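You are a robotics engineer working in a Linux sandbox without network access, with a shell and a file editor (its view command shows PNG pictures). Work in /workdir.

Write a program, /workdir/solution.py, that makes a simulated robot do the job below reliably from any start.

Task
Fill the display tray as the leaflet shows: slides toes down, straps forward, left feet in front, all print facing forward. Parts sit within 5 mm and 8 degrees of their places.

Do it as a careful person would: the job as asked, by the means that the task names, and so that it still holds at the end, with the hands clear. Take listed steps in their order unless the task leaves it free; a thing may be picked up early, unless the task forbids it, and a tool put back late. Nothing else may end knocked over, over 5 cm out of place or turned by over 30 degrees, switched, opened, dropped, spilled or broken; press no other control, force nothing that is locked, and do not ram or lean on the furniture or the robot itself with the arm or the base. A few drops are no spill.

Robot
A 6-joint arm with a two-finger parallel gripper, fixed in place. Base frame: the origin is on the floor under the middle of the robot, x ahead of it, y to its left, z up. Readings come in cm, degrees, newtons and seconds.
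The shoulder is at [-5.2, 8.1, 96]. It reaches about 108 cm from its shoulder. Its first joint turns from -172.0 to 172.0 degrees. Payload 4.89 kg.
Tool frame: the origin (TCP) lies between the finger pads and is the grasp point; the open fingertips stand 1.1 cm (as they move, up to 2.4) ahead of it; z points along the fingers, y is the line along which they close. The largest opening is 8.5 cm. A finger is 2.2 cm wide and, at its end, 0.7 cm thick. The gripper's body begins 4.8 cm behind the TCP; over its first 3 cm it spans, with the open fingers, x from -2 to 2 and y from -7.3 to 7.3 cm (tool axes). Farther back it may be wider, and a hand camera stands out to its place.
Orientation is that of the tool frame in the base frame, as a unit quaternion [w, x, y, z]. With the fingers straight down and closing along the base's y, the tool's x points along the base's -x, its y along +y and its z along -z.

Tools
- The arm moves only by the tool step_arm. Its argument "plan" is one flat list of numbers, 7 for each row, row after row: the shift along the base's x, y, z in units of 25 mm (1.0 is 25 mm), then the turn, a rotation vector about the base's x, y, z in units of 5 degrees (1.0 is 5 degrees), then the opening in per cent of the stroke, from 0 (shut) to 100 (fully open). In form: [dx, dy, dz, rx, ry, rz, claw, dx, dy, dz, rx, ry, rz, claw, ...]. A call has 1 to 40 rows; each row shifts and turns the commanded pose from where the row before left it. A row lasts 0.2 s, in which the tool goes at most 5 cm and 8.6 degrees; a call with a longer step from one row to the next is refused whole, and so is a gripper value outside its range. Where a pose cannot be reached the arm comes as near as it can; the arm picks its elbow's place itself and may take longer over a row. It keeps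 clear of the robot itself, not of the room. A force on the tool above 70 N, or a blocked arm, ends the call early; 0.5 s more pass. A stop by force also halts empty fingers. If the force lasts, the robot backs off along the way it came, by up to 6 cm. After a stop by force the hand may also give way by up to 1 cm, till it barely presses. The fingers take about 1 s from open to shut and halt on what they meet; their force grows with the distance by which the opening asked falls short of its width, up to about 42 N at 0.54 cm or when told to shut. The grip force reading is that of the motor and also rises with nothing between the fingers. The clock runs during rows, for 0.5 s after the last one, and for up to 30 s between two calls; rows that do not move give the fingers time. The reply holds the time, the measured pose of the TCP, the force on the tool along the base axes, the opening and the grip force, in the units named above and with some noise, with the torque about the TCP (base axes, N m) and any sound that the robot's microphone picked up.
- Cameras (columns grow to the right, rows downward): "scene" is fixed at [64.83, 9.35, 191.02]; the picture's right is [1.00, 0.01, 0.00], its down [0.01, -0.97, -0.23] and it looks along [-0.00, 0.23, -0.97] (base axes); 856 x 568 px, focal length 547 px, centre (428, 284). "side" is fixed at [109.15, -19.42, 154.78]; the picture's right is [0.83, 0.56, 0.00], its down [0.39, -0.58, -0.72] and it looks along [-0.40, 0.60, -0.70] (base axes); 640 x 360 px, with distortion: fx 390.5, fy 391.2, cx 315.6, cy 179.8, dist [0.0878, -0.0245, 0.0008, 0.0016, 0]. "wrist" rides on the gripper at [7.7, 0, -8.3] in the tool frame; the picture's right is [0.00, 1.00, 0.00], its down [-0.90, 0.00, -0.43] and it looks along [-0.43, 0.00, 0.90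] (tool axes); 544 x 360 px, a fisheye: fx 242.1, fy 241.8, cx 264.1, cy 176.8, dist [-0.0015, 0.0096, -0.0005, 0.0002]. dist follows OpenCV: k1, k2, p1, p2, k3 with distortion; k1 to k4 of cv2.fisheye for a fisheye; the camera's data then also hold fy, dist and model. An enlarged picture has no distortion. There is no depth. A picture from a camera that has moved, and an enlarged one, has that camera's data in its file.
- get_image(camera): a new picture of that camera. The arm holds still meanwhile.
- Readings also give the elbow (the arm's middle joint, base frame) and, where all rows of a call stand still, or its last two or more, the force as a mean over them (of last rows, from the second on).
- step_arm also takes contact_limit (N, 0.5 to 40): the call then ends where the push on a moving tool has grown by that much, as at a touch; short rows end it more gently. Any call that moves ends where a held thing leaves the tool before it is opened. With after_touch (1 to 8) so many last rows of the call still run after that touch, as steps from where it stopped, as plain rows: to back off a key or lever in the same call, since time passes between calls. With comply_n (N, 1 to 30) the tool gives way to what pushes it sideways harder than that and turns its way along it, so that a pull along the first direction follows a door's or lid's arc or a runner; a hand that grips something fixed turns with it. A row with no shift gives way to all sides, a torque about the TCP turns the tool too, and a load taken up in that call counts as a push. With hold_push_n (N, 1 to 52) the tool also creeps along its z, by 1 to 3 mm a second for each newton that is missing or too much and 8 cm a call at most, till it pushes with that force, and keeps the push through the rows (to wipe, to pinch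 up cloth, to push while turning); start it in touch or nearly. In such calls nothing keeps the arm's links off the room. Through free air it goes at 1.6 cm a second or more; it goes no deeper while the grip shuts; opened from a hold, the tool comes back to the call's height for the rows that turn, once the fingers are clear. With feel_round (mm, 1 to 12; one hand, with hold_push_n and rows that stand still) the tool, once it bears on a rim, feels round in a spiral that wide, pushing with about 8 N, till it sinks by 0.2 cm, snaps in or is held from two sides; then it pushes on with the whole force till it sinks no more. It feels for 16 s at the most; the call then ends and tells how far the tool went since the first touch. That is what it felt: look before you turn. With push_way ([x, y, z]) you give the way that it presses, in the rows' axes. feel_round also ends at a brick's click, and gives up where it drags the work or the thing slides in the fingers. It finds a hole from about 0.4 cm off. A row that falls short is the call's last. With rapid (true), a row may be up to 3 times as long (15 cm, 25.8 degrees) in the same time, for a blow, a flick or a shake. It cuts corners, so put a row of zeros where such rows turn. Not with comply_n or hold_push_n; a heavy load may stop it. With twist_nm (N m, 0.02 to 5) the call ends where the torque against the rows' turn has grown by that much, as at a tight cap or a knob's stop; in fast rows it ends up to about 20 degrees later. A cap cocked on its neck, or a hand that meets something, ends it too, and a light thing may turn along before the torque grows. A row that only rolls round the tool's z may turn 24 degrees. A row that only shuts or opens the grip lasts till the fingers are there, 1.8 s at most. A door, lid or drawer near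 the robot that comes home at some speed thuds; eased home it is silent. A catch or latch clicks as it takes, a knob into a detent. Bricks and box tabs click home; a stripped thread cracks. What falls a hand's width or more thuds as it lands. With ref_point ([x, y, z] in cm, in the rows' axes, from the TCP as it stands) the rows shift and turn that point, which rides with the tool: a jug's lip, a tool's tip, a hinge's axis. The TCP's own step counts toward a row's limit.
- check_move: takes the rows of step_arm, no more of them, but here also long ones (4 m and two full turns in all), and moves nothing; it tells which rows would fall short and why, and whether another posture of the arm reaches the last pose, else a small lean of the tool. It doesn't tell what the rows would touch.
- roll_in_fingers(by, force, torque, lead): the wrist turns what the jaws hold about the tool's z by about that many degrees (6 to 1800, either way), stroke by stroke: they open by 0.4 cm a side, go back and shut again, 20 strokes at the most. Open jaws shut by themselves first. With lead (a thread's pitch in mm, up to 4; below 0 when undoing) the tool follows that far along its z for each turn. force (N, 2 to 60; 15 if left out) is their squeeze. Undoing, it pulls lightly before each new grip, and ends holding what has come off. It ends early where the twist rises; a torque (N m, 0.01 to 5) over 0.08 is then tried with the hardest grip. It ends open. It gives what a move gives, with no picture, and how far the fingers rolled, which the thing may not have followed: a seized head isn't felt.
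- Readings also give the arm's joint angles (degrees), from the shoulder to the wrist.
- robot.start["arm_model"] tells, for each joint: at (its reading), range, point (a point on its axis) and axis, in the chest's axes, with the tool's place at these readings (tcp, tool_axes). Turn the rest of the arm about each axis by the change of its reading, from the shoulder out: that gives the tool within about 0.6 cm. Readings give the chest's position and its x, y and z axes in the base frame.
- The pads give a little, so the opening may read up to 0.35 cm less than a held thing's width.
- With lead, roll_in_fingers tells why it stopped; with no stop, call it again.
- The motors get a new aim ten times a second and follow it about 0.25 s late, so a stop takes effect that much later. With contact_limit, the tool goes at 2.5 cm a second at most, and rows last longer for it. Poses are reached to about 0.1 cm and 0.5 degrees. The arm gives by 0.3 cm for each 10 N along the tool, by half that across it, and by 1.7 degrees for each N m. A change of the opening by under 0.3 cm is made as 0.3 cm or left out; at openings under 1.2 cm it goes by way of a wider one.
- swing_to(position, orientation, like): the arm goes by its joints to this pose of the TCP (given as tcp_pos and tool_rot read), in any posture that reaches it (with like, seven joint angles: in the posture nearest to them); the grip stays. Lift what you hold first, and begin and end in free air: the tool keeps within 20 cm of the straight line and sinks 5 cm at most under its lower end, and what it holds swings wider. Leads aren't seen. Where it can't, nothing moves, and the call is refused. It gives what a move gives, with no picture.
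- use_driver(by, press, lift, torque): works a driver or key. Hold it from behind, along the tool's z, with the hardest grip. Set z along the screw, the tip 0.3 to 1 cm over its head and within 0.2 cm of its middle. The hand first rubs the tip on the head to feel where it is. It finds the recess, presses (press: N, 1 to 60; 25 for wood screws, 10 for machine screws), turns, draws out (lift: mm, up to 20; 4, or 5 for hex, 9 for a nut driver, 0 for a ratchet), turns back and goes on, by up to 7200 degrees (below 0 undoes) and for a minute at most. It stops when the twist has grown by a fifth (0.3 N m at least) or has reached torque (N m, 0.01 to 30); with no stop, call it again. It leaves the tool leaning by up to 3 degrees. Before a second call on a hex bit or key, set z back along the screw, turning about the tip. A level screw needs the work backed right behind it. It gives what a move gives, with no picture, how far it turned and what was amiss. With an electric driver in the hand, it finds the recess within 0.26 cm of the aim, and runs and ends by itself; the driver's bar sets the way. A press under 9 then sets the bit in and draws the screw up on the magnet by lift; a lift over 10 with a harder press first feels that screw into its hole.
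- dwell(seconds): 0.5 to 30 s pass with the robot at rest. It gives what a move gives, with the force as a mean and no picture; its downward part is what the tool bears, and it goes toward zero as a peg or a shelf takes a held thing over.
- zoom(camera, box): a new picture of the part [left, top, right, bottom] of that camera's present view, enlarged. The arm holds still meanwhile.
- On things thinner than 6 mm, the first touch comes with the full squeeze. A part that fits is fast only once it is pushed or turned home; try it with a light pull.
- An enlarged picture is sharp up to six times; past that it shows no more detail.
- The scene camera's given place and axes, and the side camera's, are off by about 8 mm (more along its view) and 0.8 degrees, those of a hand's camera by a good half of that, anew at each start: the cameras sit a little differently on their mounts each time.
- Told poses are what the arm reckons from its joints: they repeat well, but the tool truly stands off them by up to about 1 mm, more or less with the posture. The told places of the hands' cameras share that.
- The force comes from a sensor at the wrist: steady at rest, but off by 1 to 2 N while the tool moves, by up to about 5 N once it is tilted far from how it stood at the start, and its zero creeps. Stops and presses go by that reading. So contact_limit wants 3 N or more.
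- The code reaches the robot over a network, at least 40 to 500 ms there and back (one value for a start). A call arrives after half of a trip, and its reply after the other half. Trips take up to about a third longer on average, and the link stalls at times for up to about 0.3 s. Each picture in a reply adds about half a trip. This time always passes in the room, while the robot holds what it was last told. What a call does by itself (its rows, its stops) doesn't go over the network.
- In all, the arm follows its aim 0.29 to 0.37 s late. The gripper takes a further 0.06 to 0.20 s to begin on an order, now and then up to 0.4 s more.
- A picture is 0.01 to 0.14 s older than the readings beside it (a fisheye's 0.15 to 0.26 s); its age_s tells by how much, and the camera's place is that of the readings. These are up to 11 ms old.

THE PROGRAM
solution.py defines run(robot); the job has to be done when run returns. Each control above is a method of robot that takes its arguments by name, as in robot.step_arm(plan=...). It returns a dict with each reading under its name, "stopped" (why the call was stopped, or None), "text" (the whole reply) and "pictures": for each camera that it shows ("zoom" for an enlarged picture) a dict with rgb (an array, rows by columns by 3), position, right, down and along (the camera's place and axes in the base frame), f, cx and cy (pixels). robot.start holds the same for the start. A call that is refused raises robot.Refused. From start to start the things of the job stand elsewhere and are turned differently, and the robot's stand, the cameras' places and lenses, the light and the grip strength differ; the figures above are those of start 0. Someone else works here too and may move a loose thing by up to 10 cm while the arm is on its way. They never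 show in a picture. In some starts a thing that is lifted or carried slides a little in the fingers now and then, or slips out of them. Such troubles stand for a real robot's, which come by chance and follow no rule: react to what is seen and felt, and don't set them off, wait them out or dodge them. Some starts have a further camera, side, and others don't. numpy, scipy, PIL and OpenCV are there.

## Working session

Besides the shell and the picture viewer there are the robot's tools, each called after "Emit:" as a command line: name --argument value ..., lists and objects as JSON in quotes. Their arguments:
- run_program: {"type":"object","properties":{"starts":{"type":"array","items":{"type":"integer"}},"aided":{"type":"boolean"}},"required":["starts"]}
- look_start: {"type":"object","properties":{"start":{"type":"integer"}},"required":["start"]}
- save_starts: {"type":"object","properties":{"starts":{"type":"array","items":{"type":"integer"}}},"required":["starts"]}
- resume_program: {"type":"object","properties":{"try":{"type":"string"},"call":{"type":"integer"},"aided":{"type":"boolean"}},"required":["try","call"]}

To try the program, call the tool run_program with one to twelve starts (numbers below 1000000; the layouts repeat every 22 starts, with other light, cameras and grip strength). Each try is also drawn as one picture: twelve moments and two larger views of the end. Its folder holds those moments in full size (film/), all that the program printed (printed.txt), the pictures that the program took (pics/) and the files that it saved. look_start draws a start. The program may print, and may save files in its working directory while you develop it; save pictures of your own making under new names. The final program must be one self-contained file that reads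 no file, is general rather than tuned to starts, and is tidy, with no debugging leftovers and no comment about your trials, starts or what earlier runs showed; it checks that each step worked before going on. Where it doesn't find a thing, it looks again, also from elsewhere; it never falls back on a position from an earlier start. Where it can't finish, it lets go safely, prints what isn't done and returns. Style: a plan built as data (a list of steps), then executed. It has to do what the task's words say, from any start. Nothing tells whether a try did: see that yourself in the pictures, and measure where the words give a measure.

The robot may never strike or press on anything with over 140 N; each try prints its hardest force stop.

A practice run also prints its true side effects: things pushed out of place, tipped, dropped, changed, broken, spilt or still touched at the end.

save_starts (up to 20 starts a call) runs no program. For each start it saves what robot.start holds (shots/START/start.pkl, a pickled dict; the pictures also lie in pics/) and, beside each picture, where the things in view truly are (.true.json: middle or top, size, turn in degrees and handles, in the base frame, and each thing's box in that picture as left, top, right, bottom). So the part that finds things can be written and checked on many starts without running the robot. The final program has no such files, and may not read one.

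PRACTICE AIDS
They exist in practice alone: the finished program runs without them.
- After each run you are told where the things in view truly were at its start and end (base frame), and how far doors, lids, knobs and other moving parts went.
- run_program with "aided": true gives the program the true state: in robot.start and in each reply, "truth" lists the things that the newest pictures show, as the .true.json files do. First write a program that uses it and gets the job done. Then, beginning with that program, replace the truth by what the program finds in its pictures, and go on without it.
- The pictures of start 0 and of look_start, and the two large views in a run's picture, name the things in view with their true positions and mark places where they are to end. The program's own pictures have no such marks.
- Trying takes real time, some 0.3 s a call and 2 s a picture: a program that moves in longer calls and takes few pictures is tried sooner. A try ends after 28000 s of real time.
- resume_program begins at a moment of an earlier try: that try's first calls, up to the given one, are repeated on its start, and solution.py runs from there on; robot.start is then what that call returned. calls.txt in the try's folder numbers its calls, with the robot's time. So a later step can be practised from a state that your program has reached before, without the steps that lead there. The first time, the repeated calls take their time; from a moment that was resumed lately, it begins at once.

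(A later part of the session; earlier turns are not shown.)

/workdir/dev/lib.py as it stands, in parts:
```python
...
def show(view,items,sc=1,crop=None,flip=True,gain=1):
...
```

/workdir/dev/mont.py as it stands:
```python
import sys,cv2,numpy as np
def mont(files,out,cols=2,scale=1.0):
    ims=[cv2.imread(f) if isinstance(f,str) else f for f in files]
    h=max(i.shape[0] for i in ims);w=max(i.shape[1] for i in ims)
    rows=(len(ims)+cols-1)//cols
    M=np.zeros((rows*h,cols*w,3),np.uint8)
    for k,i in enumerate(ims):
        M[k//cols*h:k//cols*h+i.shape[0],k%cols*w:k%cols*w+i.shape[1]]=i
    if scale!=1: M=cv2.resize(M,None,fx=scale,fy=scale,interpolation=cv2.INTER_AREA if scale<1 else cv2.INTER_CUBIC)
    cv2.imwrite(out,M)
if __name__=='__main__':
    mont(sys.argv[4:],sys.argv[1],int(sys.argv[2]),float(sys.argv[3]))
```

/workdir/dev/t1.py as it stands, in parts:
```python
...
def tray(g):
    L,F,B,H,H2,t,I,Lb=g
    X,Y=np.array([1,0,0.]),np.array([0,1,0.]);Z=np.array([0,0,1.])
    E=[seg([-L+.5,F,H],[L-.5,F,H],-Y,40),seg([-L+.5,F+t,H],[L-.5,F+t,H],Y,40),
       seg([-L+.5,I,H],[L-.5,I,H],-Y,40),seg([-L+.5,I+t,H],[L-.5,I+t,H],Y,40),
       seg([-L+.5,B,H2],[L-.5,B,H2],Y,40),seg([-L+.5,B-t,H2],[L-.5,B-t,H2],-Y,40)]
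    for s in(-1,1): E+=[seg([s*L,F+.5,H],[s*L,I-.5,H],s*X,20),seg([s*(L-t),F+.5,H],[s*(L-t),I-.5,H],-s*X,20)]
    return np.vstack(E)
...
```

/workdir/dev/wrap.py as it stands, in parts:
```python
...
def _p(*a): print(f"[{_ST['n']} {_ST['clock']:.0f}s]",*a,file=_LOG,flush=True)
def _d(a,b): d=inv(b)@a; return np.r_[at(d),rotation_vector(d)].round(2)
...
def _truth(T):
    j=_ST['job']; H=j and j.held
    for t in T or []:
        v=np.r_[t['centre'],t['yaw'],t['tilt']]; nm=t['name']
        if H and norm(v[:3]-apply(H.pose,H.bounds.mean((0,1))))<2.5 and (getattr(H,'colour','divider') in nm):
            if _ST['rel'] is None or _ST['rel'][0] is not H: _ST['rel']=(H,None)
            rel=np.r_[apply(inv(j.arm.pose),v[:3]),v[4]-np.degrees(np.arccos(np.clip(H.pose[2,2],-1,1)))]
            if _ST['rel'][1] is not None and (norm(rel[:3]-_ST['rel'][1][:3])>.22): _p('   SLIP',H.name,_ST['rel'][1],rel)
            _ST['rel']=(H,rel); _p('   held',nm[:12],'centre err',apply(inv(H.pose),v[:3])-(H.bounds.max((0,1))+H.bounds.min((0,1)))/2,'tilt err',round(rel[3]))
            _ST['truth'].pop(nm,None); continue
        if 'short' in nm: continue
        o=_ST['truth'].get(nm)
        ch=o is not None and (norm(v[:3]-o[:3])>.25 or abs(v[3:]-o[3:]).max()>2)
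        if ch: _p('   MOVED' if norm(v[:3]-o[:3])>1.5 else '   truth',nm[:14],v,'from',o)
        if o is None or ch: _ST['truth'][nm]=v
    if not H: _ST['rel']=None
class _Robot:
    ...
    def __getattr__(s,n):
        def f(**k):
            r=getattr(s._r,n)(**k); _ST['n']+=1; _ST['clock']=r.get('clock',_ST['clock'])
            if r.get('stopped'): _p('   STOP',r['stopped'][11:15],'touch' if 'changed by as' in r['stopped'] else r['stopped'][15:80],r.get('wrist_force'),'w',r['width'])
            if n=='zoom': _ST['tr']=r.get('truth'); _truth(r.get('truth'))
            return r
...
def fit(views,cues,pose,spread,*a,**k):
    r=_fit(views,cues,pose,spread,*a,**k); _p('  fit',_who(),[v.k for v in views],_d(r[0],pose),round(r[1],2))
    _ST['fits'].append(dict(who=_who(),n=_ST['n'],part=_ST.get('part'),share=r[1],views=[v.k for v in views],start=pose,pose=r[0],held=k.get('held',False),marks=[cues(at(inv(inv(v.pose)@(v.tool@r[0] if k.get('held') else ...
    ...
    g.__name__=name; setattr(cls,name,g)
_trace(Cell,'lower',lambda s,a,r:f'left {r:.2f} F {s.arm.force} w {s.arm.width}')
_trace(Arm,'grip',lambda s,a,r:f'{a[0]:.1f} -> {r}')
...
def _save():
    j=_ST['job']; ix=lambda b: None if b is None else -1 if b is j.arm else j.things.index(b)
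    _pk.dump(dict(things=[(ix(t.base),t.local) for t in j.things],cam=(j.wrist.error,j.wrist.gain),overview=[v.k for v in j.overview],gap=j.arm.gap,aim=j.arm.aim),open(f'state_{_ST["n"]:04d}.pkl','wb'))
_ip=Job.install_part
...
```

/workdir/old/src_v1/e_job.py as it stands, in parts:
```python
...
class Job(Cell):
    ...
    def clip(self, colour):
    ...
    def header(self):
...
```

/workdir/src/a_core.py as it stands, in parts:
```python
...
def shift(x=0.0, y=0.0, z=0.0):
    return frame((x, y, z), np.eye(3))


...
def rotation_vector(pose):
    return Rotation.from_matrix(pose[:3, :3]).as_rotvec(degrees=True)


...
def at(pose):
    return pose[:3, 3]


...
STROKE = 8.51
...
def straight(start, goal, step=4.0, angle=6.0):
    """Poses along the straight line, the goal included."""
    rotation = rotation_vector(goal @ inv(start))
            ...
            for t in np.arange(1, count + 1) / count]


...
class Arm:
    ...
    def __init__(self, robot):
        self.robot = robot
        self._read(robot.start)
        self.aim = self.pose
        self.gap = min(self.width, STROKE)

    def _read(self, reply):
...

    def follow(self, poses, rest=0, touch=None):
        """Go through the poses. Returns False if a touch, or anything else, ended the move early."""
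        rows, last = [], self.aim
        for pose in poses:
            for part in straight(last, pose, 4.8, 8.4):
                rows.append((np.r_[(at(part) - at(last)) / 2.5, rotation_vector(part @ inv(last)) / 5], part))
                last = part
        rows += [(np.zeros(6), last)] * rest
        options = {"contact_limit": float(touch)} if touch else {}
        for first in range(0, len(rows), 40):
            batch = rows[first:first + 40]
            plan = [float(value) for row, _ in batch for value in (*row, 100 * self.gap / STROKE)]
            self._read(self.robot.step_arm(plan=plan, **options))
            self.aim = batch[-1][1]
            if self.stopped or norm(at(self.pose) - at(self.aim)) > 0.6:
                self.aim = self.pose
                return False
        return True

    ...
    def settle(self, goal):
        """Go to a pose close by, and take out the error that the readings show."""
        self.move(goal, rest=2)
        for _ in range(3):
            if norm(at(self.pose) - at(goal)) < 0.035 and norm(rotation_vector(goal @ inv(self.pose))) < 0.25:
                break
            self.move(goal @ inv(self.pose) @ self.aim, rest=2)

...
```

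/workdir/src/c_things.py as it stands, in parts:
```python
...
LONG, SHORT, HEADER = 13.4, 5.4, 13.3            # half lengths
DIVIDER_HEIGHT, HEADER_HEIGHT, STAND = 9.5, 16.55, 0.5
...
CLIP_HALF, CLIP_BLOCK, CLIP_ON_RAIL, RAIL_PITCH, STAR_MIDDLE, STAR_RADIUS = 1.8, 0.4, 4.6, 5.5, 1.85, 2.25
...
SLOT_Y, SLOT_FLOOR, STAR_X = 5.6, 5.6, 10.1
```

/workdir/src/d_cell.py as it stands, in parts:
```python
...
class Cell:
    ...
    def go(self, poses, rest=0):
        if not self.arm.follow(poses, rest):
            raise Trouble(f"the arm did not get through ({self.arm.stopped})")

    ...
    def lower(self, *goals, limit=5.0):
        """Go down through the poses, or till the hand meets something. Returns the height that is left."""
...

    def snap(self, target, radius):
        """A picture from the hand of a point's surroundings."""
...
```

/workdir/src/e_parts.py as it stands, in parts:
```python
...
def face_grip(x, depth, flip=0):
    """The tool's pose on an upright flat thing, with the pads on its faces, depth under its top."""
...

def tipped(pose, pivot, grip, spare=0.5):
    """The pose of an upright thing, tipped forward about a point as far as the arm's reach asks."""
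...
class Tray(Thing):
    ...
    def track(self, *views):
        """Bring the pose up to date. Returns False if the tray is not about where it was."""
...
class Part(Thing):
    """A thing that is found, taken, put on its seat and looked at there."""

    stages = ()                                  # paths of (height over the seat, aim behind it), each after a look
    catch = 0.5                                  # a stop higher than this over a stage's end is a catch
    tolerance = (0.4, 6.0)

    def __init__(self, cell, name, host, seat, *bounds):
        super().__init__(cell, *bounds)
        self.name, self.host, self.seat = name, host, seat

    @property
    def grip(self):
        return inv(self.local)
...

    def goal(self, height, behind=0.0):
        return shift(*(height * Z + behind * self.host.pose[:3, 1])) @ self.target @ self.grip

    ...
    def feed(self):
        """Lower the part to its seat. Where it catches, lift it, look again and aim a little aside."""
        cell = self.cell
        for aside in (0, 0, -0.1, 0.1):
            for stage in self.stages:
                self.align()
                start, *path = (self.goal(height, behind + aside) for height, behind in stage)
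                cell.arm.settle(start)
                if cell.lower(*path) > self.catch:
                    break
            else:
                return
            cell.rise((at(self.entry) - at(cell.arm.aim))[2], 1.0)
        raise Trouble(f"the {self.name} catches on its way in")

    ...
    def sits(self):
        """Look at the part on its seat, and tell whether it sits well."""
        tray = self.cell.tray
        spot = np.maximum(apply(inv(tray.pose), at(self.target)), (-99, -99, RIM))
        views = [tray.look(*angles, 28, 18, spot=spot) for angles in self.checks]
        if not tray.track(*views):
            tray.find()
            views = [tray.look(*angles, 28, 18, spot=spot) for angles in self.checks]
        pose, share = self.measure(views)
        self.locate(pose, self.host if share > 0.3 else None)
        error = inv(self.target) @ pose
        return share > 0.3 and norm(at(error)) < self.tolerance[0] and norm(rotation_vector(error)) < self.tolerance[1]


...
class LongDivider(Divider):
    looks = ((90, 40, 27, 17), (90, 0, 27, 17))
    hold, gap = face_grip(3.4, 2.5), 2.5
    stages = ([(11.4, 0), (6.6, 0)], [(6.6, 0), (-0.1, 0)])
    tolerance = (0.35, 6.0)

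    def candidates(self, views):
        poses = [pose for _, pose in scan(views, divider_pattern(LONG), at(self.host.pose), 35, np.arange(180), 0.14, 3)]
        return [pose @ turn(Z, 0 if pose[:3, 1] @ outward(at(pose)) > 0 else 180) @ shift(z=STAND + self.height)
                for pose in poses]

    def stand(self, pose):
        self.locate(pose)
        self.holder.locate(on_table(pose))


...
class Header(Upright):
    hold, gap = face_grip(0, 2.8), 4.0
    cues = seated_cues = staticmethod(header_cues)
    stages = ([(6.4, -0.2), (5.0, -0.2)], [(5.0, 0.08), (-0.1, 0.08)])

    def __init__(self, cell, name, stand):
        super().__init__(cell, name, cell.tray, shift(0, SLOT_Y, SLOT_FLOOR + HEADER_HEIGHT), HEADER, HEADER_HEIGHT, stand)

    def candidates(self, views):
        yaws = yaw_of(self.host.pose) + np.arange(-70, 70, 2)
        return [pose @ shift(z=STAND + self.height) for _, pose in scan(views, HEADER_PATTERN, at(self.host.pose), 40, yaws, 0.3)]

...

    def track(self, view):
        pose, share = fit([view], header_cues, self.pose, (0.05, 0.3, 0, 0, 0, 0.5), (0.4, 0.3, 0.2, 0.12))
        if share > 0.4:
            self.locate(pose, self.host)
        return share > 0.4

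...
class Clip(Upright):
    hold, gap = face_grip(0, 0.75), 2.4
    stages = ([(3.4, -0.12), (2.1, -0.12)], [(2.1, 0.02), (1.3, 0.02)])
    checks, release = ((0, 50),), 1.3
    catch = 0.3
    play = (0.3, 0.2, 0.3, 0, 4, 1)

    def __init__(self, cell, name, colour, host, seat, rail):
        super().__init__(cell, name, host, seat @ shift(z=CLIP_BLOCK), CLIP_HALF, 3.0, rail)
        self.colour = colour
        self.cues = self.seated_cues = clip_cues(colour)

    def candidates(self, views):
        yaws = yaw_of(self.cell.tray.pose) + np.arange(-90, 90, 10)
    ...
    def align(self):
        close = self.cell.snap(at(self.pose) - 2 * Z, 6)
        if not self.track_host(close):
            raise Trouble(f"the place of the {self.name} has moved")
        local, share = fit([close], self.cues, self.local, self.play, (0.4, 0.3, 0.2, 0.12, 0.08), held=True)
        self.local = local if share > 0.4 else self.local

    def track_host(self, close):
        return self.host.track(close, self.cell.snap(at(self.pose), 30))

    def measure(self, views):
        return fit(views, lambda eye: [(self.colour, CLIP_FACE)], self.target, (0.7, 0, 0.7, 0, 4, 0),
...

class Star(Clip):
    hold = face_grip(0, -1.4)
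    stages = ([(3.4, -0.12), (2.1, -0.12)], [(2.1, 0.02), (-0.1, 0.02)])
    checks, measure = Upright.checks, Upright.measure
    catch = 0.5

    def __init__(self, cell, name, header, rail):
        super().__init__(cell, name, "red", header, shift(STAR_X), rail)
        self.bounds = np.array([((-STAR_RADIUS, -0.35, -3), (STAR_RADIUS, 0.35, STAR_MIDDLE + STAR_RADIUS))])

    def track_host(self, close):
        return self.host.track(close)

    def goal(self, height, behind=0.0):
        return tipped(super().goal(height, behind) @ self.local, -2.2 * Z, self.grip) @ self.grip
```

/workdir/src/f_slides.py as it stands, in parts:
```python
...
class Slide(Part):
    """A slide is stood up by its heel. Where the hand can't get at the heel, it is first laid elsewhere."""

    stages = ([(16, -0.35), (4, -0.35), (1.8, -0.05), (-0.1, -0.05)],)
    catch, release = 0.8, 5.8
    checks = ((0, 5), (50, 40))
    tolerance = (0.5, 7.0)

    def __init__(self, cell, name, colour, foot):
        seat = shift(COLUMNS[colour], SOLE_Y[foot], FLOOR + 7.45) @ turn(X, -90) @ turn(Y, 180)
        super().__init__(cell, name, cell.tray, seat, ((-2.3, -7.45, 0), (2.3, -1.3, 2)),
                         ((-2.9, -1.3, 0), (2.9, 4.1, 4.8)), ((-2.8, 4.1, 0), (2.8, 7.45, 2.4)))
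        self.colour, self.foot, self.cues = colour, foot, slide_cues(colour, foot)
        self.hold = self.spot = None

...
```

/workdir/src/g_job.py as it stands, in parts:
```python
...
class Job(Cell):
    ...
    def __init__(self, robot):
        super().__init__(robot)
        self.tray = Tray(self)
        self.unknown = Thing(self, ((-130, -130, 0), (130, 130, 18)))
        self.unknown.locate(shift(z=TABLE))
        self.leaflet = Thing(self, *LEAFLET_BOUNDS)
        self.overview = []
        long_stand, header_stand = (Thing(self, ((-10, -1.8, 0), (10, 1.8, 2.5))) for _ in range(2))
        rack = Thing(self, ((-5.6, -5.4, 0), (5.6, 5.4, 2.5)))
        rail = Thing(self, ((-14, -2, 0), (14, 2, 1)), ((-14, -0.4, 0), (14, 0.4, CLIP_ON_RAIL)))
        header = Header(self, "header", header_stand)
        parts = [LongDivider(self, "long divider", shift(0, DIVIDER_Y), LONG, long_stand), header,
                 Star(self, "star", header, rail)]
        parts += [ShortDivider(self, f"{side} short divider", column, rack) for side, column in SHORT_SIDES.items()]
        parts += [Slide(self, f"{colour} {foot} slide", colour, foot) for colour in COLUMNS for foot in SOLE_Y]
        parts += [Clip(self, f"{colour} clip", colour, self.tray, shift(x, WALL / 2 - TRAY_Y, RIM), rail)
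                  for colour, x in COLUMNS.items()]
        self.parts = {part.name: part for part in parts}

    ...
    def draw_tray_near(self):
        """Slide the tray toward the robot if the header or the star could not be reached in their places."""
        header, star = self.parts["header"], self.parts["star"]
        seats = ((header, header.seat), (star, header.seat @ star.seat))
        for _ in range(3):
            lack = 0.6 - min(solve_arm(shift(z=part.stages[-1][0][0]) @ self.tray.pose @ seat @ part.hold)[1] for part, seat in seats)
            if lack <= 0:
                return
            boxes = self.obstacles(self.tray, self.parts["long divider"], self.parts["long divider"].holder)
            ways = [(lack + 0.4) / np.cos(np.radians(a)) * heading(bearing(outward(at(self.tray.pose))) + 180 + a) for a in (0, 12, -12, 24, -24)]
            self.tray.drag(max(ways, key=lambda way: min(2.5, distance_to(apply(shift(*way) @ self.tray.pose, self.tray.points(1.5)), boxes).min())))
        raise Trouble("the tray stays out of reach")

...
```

```bash
cd /workdir && for s in 0 6; do sed -n '/STEP header/,/sits.*star/p' runs/016_start$s/log.txt | cut -c1-190 | grep -v "truth"; echo; done
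```

```text
[491 1090s] STEP header
[495 1099s]   scan examine<find red [(1.6, [69.8, 63.7], -61)]
[495 1099s]   fit examine<find [146, 147] [ 0.2   0.13 -0.04  1.44  0.   -0.27] 0.92
[497 1104s]   fit take<install_part [148] [ 0.   -0.04 -0.    0.    0.    0.42] 0.87
[498 1107s]   lower take<install_part left -0.42 F [-0.51  0.31  0.5 ] w 4.03
[500 1111s]   grip take<install_part 0.0 -> 0.3
[503 1116s]   fit track<align [149] [0.08 0.18 0.   0.   0.   0.36] 0.8
[503 1116s]   fit track<align [149] [0.08 0.09 0.   0.   0.   0.13] 0.89
[503 1116s]   fit track<align [149] [ 0.01 -0.08  0.    0.    0.   -0.2 ] 0.89
[503 1116s]   fit align<feed [149] [ 0.   -0.06  0.    0.   -0.   -0.18] 0.41
[508 1124s]   lower feed<put left -0.44 F [-0.39  0.57  0.6 ] w 0.3
[509 1124s]   fit track<align [150] [-0.01  0.06  0.    0.    0.    0.22] 0.94
[509 1124s]   fit track<align [150] [-0.   -0.01  0.    0.    0.   -0.08] 0.93
[509 1124s]   fit track<align [150] [-0.   -0.07  0.    0.    0.   -0.27] 0.93
[509 1124s]   fit align<feed [150] [ 0.   -0.02  0.    0.   -0.   -0.17] 0.81
[512 1130s]    STOP row  touch [-0.3, 1.1, 0.3] w 0.3
[512 1130s]   lower feed<put left 0.15 F [-0.3  1.1  0.3] w 0.3
[513 1132s]   grip let_go<put 1.8 -> 1.81
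[518 1142s]   fit track<sits [151, 152] [-0.05  0.2   0.    0.    0.    0.39] 0.97
[518 1142s]   fit track<sits [151, 152] [-0.04  0.12  0.    0.    0.    0.42] 0.77
[518 1142s]   fit track<sits [151, 152] [ 0.01 -0.08  0.    0.    0.    0.04] 0.77
[518 1142s]   fit measure<sits [151, 152] [ 0.11  0.02 -0.07 -0.44  0.24  0.02] 0.88
[518 1142s]   sits install_part<_ipart header True err [ 0.11  0.02 -0.07 -0.44  0.24  0.02] true None []
[518 1142s] STEP star
[520 1145s]   scan examine<find red [(1.6, [53.2, 31.1], -46)]
[522 1150s]   scan examine<find red [(1.42, [53.0, 31.1], -37)]
[522 1150s]   fit examine<find [153, 154] [-0.06 -0.05  0.    0.    0.   -8.93] 0.83
[524 1156s]   fit take<install_part [155] [-0.05  0.04  0.    0.    0.    0.2 ] 0.94
[525 1160s]   lower take<install_part left -0.06 F [-0.22  0.44  1.12] w 2.37
[527 1163s]   grip take<install_part 0.0 -> 0.3
[530 1168s]   fit track<track_host [156] [ 0.   -0.05  0.   -0.    0.   -0.09] 0.9
[530 1168s]   fit align<feed [156] [ 0.1   0.01  0.03  0.   -0.63 -0.04] 0.8
[535 1175s]   lower feed<put left -0.04 F [-0.37  0.38  0.75] w 0.3
[536 1175s]   fit track<track_host [157] [ 0.   -0.06  0.    0.    0.   -0.3 ] 0.76
[536 1175s]   fit align<feed [157] [-0.01 -0.01 -0.02  0.   -0.16 -0.03] 0.72
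[541 1182s]    STOP row  touch [-0.1, 0.8, 1.6] w 0.3
[541 1182s]   lower feed<put left 1.99 F [-0.1  0.8  1.6] w 0.3
[543 1184s]   fit track<track_host [158] [-0.   -0.17 -0.    0.    0.    0.51] 0.85
[543 1184s]   fit align<feed [158] [ 0.02  0.   -0.    0.   -0.3  -0.05] 0.74
[548 1192s]   lower feed<put left 0.00 F [-0.33  0.9   0.84] w 0.3
[549 1192s]   fit track<track_host [159] [-0.   -0.11  0.   -0.    0.    0.1 ] 0.94
[549 1192s]   fit align<feed [159] [ 0.   -0.01 -0.01 -0.   -0.14 -0.05] 0.72
[554 1199s]    STOP row  touch [-0.6, 0.4, 1.5] w 0.3
[554 1199s]   lower feed<put left 1.98 F [-0.6  0.4  1.5] w 0.3
[556 1200s]   fit track<track_host [160] [-0.   -0.04  0.    0.    0.    0.11] 0.73
[556 1200s]   fit align<feed [160] [-0.01  0.01 -0.01  0.   -0.09 -0.05] 0.72
[561 1208s]   lower feed<put left -0.03 F [ 0.03 -0.01  0.68] w 0.3
[562 1208s]   fit track<track_host [161] [-0.   -0.16  0.   -0.    0.    0.14] 0.94
[562 1208s]   fit align<feed [161] [ 0.01 -0.01  0.   -0.   -0.28 -0.04] 0.72
[567 1216s]   lower feed<put left -0.05 F [-0.19  0.79  0.98] w 0.3
[568 1218s]   grip let_go<put 1.3 -> 1.29
[573 1227s]   fit track<sits [162, 163] [-0.11  0.1   0.    0.    0.   -0.1 ] 0.82
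[573 1227s]   fit track<sits [162, 163] [-0.02  0.03  0.    0.    0.   -0.06] 0.79
[573 1227s]   fit track<sits [162, 163] [ 0.09 -0.07  0.    0.    0.    0.05] 0.81
[573 1227s]   fit measure<sits [162, 163] [0. 0. 0. 0. 0. 0.] 0.0
[573 1227s]   sits install_part<_ipart star False err [0. 0. 0. 0. 0. 0.] true None []

[472 1054s] STEP header
[476 1060s]   scan examine<find red [(1.38, [65.3, 81.7], -36)]
[476 1060s]   fit examine<find [140, 141] [ 0.26  0.24 -0.05  0.93  0.   -0.27] 0.82
[478 1066s]   fit take<install_part [142] [0.1  0.14 0.   0.   0.   0.08] 0.88
[479 1069s]   lower take<install_part left 0.18 F [-0.36 -0.88  0.07] w 3.97
[481 1074s]   grip take<install_part 0.0 -> 0.32
[484 1080s]   fit track<align [143] [0.19 0.17 0.   0.   0.   0.11] 0.6
[484 1080s]   fit track<align [143] [ 0.15  0.03  0.    0.    0.   -0.3 ] 0.44
[484 1080s]   fit track<align [143] [-0.04 -0.13  0.    0.    0.   -0.36] 0.44
[484 1080s]   fit align<feed [143] [ 0.   -0.05  0.    0.    0.01  0.03] 0.81
[489 1088s]   lower feed<put left 0.15 F [0.36 0.36 0.01] w 0.27
[490 1088s]   fit track<align [144] [0.05 0.15 0.   0.   0.   0.41] 0.74
[490 1088s]   fit track<align [144] [ 0.01 -0.01  0.    0.    0.   -0.03] 0.71
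[490 1088s]   fit track<align [144] [-0.04 -0.08  0.    0.    0.   -0.07] 0.78
[490 1088s]   fit align<feed [144] [-0.    0.05  0.    0.   -0.    0.22] 0.81
[495 1098s]   lower feed<put left 0.21 F [-0.03  1.03  0.14] w 0.27
[496 1099s]   grip let_go<put 1.8 -> 1.81
[501 1109s]   fit track<sits [145, 146] [-0.07  0.05  0.    0.    0.   -0.17] 0.59
[501 1109s]   fit track<sits [145, 146] [-0.    0.01  0.    0.    0.    0.08] 0.59
[501 1109s]   fit track<sits [145, 146] [ 0.07 -0.04  0.    0.    0.    0.26] 0.59
[501 1109s]   fit measure<sits [145, 146] [ 0.18 -0.33 -0.02  0.44  0.18  0.05] 0.72
[501 1109s]   sits install_part<_ipart header True err [ 0.18 -0.33 -0.02  0.44  0.18  0.05] true None []
[501 1109s] STEP star
[503 1112s]   scan examine<find red [(1.59, [50.9, 45.9], -45)]
[505 1118s]   scan examine<find red [(1.43, [50.9, 45.8], -36)]
[505 1118s]   fit examine<find [147, 148] [-0.21  0.02  0.    0.    0.   -8.47] 0.76
[507 1124s]   fit take<install_part [149] [0.   0.04 0.   0.   0.   0.15] 0.94
[508 1128s]   lower take<install_part left 0.30 F [0.46 0.51 0.1 ] w 2.35
[510 1131s]   grip take<install_part 0.0 -> 0.27
[513 1136s]   fit track<track_host [150] [-0.   -0.12  0.   -0.   -0.    0.18] 0.74
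[513 1136s]   fit align<feed [150] [ 0.13 -0.01 -0.03  0.   -0.7   0.03] 0.81
[518 1144s]   lower feed<put left 0.32 F [ 0.46  0.72 -0.07] w 0.27
[519 1144s]   fit track<track_host [151] [-0.    0.03  0.   -0.   -0.    0.18] 0.64
[519 1144s]   fit align<feed [151] [ 0.04  0.02 -0.06 -0.   -0.13 -0.01] 0.88
[524 1151s]    STOP row  touch [-0.1, 0.9, 2.4] w 0.27
[524 1151s]   lower feed<put left 1.81 F [-0.1  0.9  2.4] w 0.27
[526 1153s]   fit track<track_host [152] [-0.   -0.13  0.   -0.   -0.   -0.21] 0.83
[526 1153s]   fit align<feed [152] [ 0.02 -0.01 -0.03 -0.   -0.11 -0.  ] 0.83
[531 1161s]   lower feed<put left -0.02 F [0.26 0.35 0.17] w 0.27
[532 1161s]   fit track<track_host [153] [-0.   -0.04  0.    0.   -0.   -0.03] 0.78
[532 1161s]   fit align<feed [153] [-0.    0.02 -0.03 -0.    0.1   0.04] 0.76
[537 1169s]   lower feed<put left -0.04 F [0.42 0.46 0.06] w 0.27
[538 1171s]   grip let_go<put 1.3 -> 1.27
[543 1180s]   fit track<sits [154, 155] [-0.12 -0.01  0.    0.    0.   -0.18] 0.69
[543 1180s]   fit track<sits [154, 155] [ 0.02 -0.08  0.    0.    0.   -0.16] 0.53
[543 1180s]   fit track<sits [154, 155] [ 0.14 -0.07  0.    0.    0.    0.01] 0.53
[543 1180s]   fit measure<sits [154, 155] [-0.  0.  0. -0.  0. -0.] 0.0
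[543 1180s]   sits install_part<_ipart star False err [-0.  0.  0. -0.  0. -0.] true None []
```

```bash
cd /workdir && python3 dev/rv.py 16 0 4 0.7 0 156 157 161 162p 163p 149 150 148; cp v/a.png v/b.png; python3 dev/rv.py 16 6 4 0.7 0 142 143 144 146 151 153 154p 155p; python3 dev/mont.py v/c.png 1 1 v/b.png v/a.png
```

```text
(no output)
```

View /workdir/v/c.png

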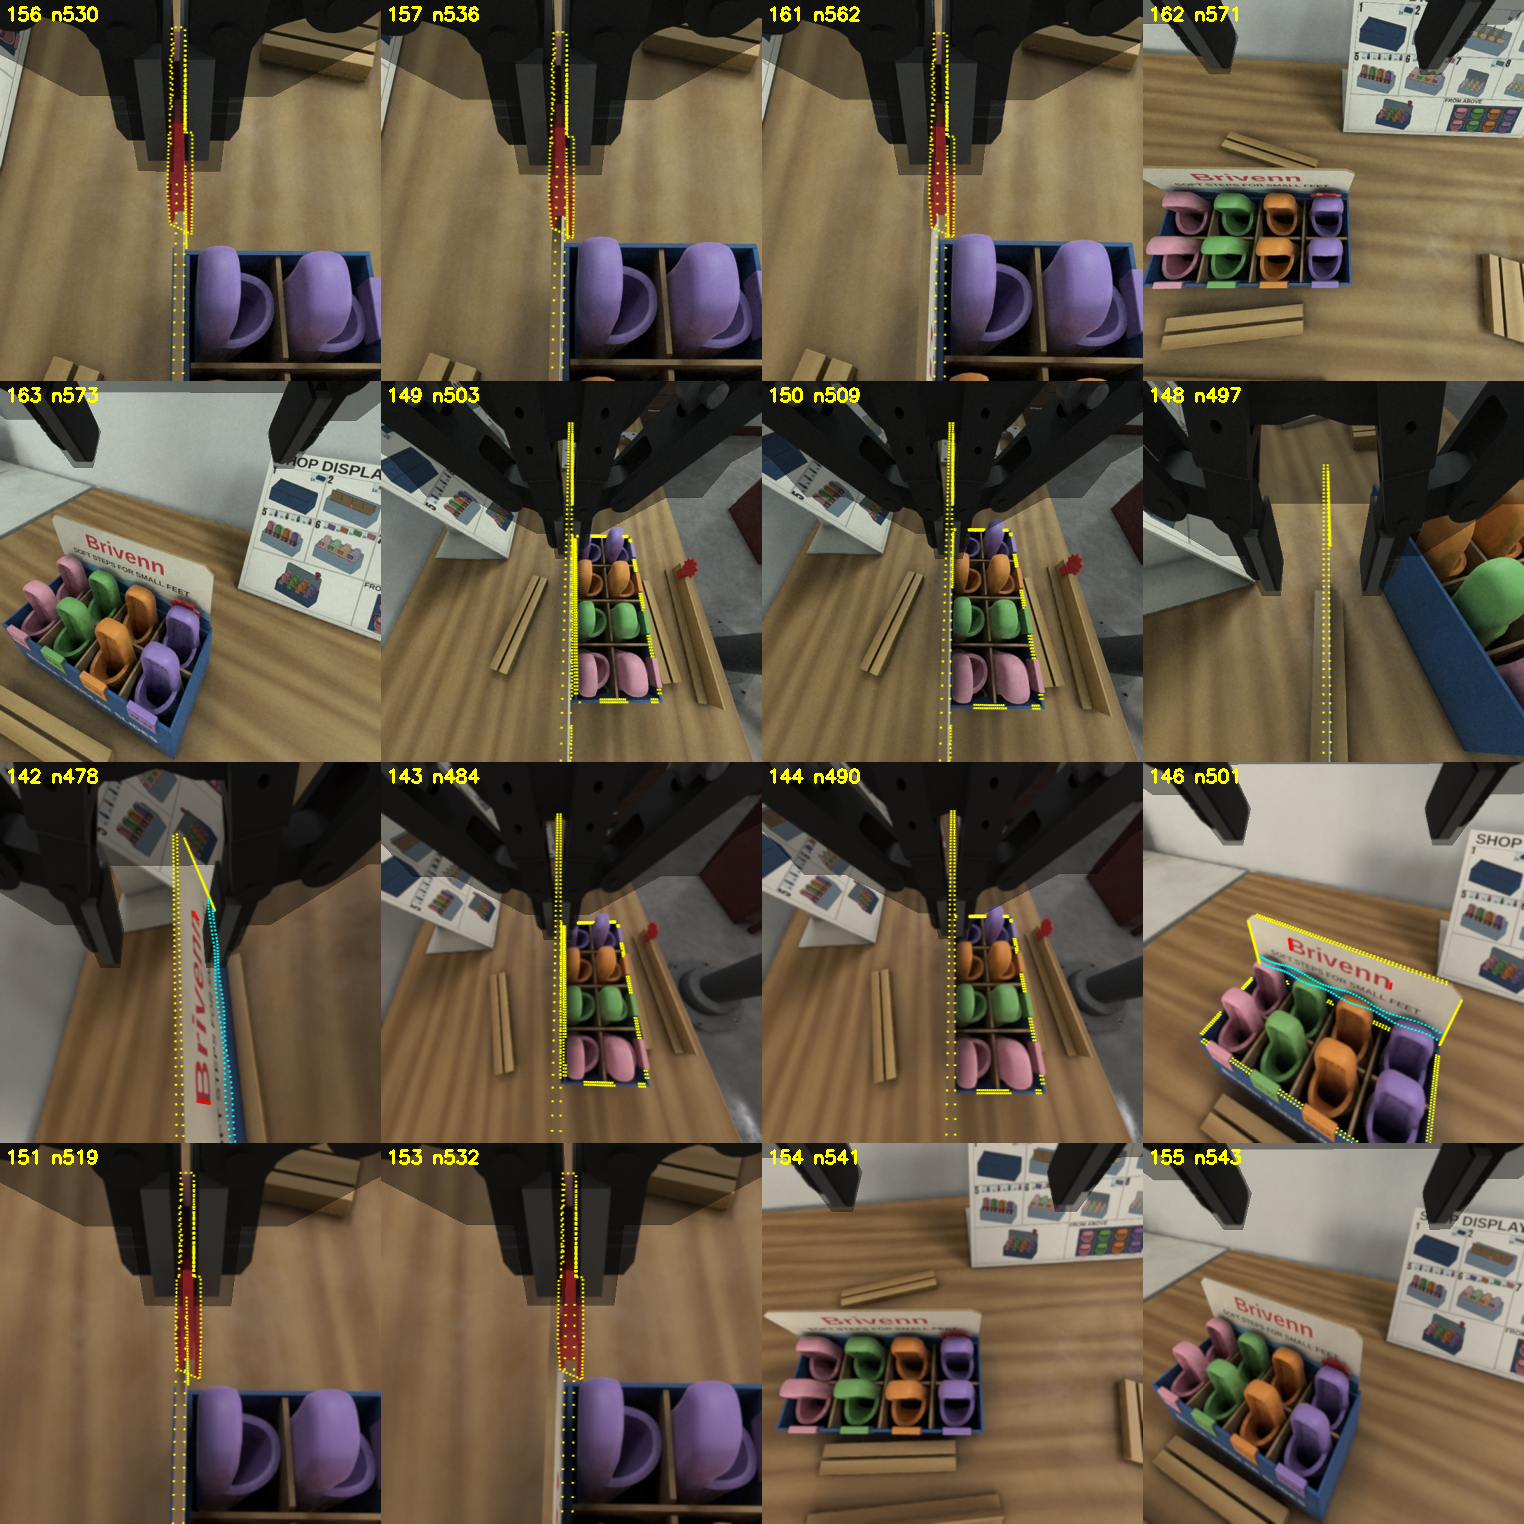

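```bash
cd /workdir && python3 - <<'E'
import re
def sub(f,a,b):
    s=open(f).read(); assert a in s,(f,a); open(f,'w').write(s.replace(a,b,1))
f='src/a_core.py'
s=open(f).read()
a=s.index('    def follow(')
s=s[:a]+'''    def follow(self, poses, touch=None):
        """Go through the poses and come to rest. Returns False if a touch, or anything else, ended the move early."""
        rows, last = [], self.pose
        for pose in poses:
            for part in straight(last, pose, 4.8, 8.4):
                rows.append((np.r_[(at(part) - at(last)) / 2.5, rotation_vector(part @ inv(last)) / 5], part))
                last = part
        rows += [(np.zeros(6), last)] * 2
        options = {"contact_limit": float(touch)} if touch else {}
        for first in range(0, len(rows), 40):
            batch = rows[first:first + 40]
            plan = [float(value) for row, _ in batch for value in (*row, 100 * self.gap / STROKE)]
            self._read(self.robot.step_arm(plan=plan, **options))
            if self.stopped or norm(at(self.pose) - at(batch[-1][1])) > 0.7:
                return False
        return True

    def settle(self, goal):
        """Go to a pose close by, and take out the error that the readings show."""
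        for _ in range(4):
            if norm(at(self.pose) - at(goal)) < 0.04 and norm(rotation_vector(goal @ inv(self.pose))) < 0.25:
                break
            self.follow(straight(self.pose, goal, 1.5))

    def grip(self, gap):
        self.gap = float(np.clip(gap, 0, STROKE))
        self.follow([])
        return self.width
'''
s=s.replace('        self.aim = self.pose\n','')
open(f,'w').write(s)
for f in ('src/d_cell.py','src/e_parts.py','src/f_slides.py','src/g_job.py'):
    s=open(f).read()
    s=s.replace('arm.aim','arm.pose').replace(', rest=2','').replace(', rest=0','').replace('follow(poses, rest)','follow(poses)')
    open(f,'w').write(s)
sub('dev/wrap.py',',aim=j.arm.aim','')
sub('dev/wrap.py',"f'left {r:.2f} F {s.arm.force} w {s.arm.width}'","f'left {r:.2f} off {_d(s.arm.pose,a[-1])} F {s.arm.force} w {s.arm.width}'")
sub('dev/wrap.py',"            if n=='zoom':","            if n=='step_arm' and not r.get('stopped') and ('short' in r['text'] or 'reach' in r['text']): _p('   SHORT',r['text'][:400].replace('\\n',' '))\n            if n=='zoom':")
f='src/e_parts.py'
s=open(f).read()
a=s.index('    def track(self, view):\n        pose, share = fit([view], header_cues'); b=s.index('    def goal(self, height, behind=0.0):\n        return tipped(super().goal(height, behind) @ self.local, -self.height')
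s=s[:a]+s[b:]
a=s.index('class Star(')
s=s[:a]+'''class Star(Clip):
    """The header leans either way in its slot, so the star's long leg first pushes it to the back."""

    hold = face_grip(0, -1.4)
    stages = ([(3.4, -0.7), (2.15, -0.7), (2.15, 0.45), (1.0, 0.45), (-0.7, 0.15)],)
    ends = (0.3, 1.2)
    checks, tolerance = ((0, 50),), (0.45, 0.7, 0.45, 8)

    def __init__(self, cell, name, rail):
        super().__init__(cell, name, "red", shift(STAR_X, SLOT_Y, SLOT_FLOOR + HEADER_HEIGHT), rail)
        self.bounds = np.array([((-STAR_RADIUS, -0.35, -3), (STAR_RADIUS, 0.35, STAR_MIDDLE + STAR_RADIUS))])

    def goal(self, height, behind=0.0):
        return tipped(super().goal(height, behind) @ self.local, -2.2 * Z, self.grip) @ self.grip

    def measure(self, views):
        return fit(views, self.cues, self.target, (0.7, 0.1, 0.7, 0, 4, 0), (1.4, 0.8, 0.5, 0.3, 0.2, 0.12))
'''
s=s.replace('''    def __init__(self, cell, name, colour, host, seat, rail):
        super().__init__(cell, name, host, seat''','''    def __init__(self, cell, name, colour, seat, rail):
        super().__init__(cell, name, cell.tray, seat''')
s=s.replace('''        if not self.track_host(close):''','''        if not self.host.track(close, self.cell.snap(at(self.pose), 30)):''')
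s=s.replace('''    def track_host(self, close):
        return self.host.track(close, self.cell.snap(at(self.pose), 30))

''','')
s=s.replace("stages = ([(3.4, -0.12), (2.1, -0.12)], [(2.1, 0.02), (1.3, 0.02)])","stages = ([(3.4, -0.3), (2.15, -0.3), (2.15, 0.12), (1.3, 0.12)],)")
s=s.replace("    catch = 0.3\n","    ends = (-1, 0.3)\n")
s=s.replace('''    catch = 0.5                                  # a stop higher than this over a stage's end is a catch
    tolerance = (0.4, 6.0)''','''    ends = (-1, 0.5)                             # between which heights over its end a path has to stop
    tolerance = (0.45, 0.45, 0.5, 7)             # along its own axes, and in degrees''')
s=s.replace("if cell.lower(*path) > self.catch:","if not self.ends[0] < cell.lower(*path) < self.ends[1]:")
s=s.replace("return share > 0.3 and norm(at(error)) < self.tolerance[0] and norm(rotation_vector(error)) < self.tolerance[1]","return share > 0.3 and all(np.r_[abs(at(error)), norm(rotation_vector(error))] < self.tolerance)")
s=s.replace("    tolerance = (0.35, 6.0)\n","    tolerance = (0.45, 0.3, 0.5, 1.5)\n")
s=s.replace("    stages = ([(6.4, -0.2)","    tolerance = (0.45, 0.7, 0.45, 5)\n    stages = ([(6.4, -0.2)")
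open(f,'w').write(s)
sub('src/f_slides.py','catch, release = 0.8, 5.8','ends, release = (-1, 0.8), 5.8')
sub('src/f_slides.py','tolerance = (0.5, 7.0)','tolerance = (0.6, 0.7, 0.6, 8)')
sub('src/g_job.py','Star(self, "star", header, rail)','Star(self, "star", rail)')
sub('src/g_job.py','colour, self.tray, shift(x','colour, shift(x')
sub('src/g_job.py','''        header, star = self.parts["header"], self.parts["star"]
        seats = ((header, header.seat), (star, header.seat @ star.seat))
''','''        parts = self.parts["header"], self.parts["star"]
''')
sub('src/g_job.py','''shift(z=part.stages[-1][0][0]) @ self.tray.pose @ seat @ part.hold)[1] for part, seat in seats)''','''shift(z=part.stages[-1][0][0]) @ part.target @ part.hold)[1] for part in parts)''')
E
grep -n "rest\b\|\.move(" src/*.py; sh dev/mk.sh wrap; sed -n '/^\[35[0-9] /,/^\[37[0-9] /p' runs/016_start15/log.txt | grep -v "fit track" | cut -c1-150 | head -20
```

```text
src/a_core.py:154:    """Each point's distance from the nearest of the boxes (pose, low, high); below 0 inside one."""
src/a_core.py:207:        """Go through the poses and come to rest. Returns False if a touch, or anything else, ended the move early."""
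src/c_things.py:119:def wave(height, swing, crest, period):
src/c_things.py:121:    points = np.c_[x, np.full_like(x, -0.15), height + swing * np.cos(2 * np.pi * (x - crest) / period)]
src/e_parts.py:231:        views = [self.cell.look(at(pose) - Z, yaw_of(pose) + azimuth, *rest) for azimuth, *rest in self.looks]
src/g_job.py:62:        """Poses, nearest first, at which a slide would lie on bare table."""
[350 724s]   grip recover<install_part 0.0 -> 3.36
[353 732s]    held orange left- centre err [-0.86 -0.1  -0.55] tilt err 2
[355 738s]    held orange left- centre err [-0.9  -0.03 -0.53] tilt err 2
[355 738s]   fit sight<put [111] [-0.01 -0.08 -0.   -1.17 -0.05 -0.16] 0.8
[356 741s]    STOP row  touch [0.4, -0.2, 2.2] w 3.31
[356 741s]   lower put<install_part left 0.53 F [ 0.4 -0.2  2.2] w 3.31
[357 743s]   grip let_go<put 7.4 -> 7.39
[360 750s]   scan examine<find orange [(0.91, [27.8, 83.8], 135)]
[360 750s]   fit examine<find [112] [-0.11 -0.07  0.    0.    0.    1.98] 0.17
[360 750s]   fit examine<find [112] [ 0.   -0.48  0.    0.    0.    3.07] 0.53
[360 750s]   fit examine<find [112] [-0.    0.    0.    0.    0.    0.01] 0.53
[360 750s]   choose_hold take<install_part heel 0
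[362 758s]   fit take<install_part [113] [ 0.1  -0.15  0.    0.    0.    0.01] 0.55
[363 761s]   lower take<install_part left -0.23 F [-0.66  0.41  1.05] w 6.0
[364 763s]   grip take<install_part 0.0 -> 2.64
[366 765s]    held orange left- centre err [0.1  0.33 0.04] tilt err 0
[366 765s]   fit sight<take [114] [ 0.18  0.11  0.01  0.7   0.25 -1.21] 0.96
[368 774s]    held orange left- centre err [-0.08  0.1  -0.1 ] tilt err 1
[368 774s]   fit sight<align [115] [ 0.08  0.11 -0.01  0.38  0.06  0.16] 0.65
[373 786s]    STOP row  touch [-0.1, 0.4, 2.0] w 2.61
```

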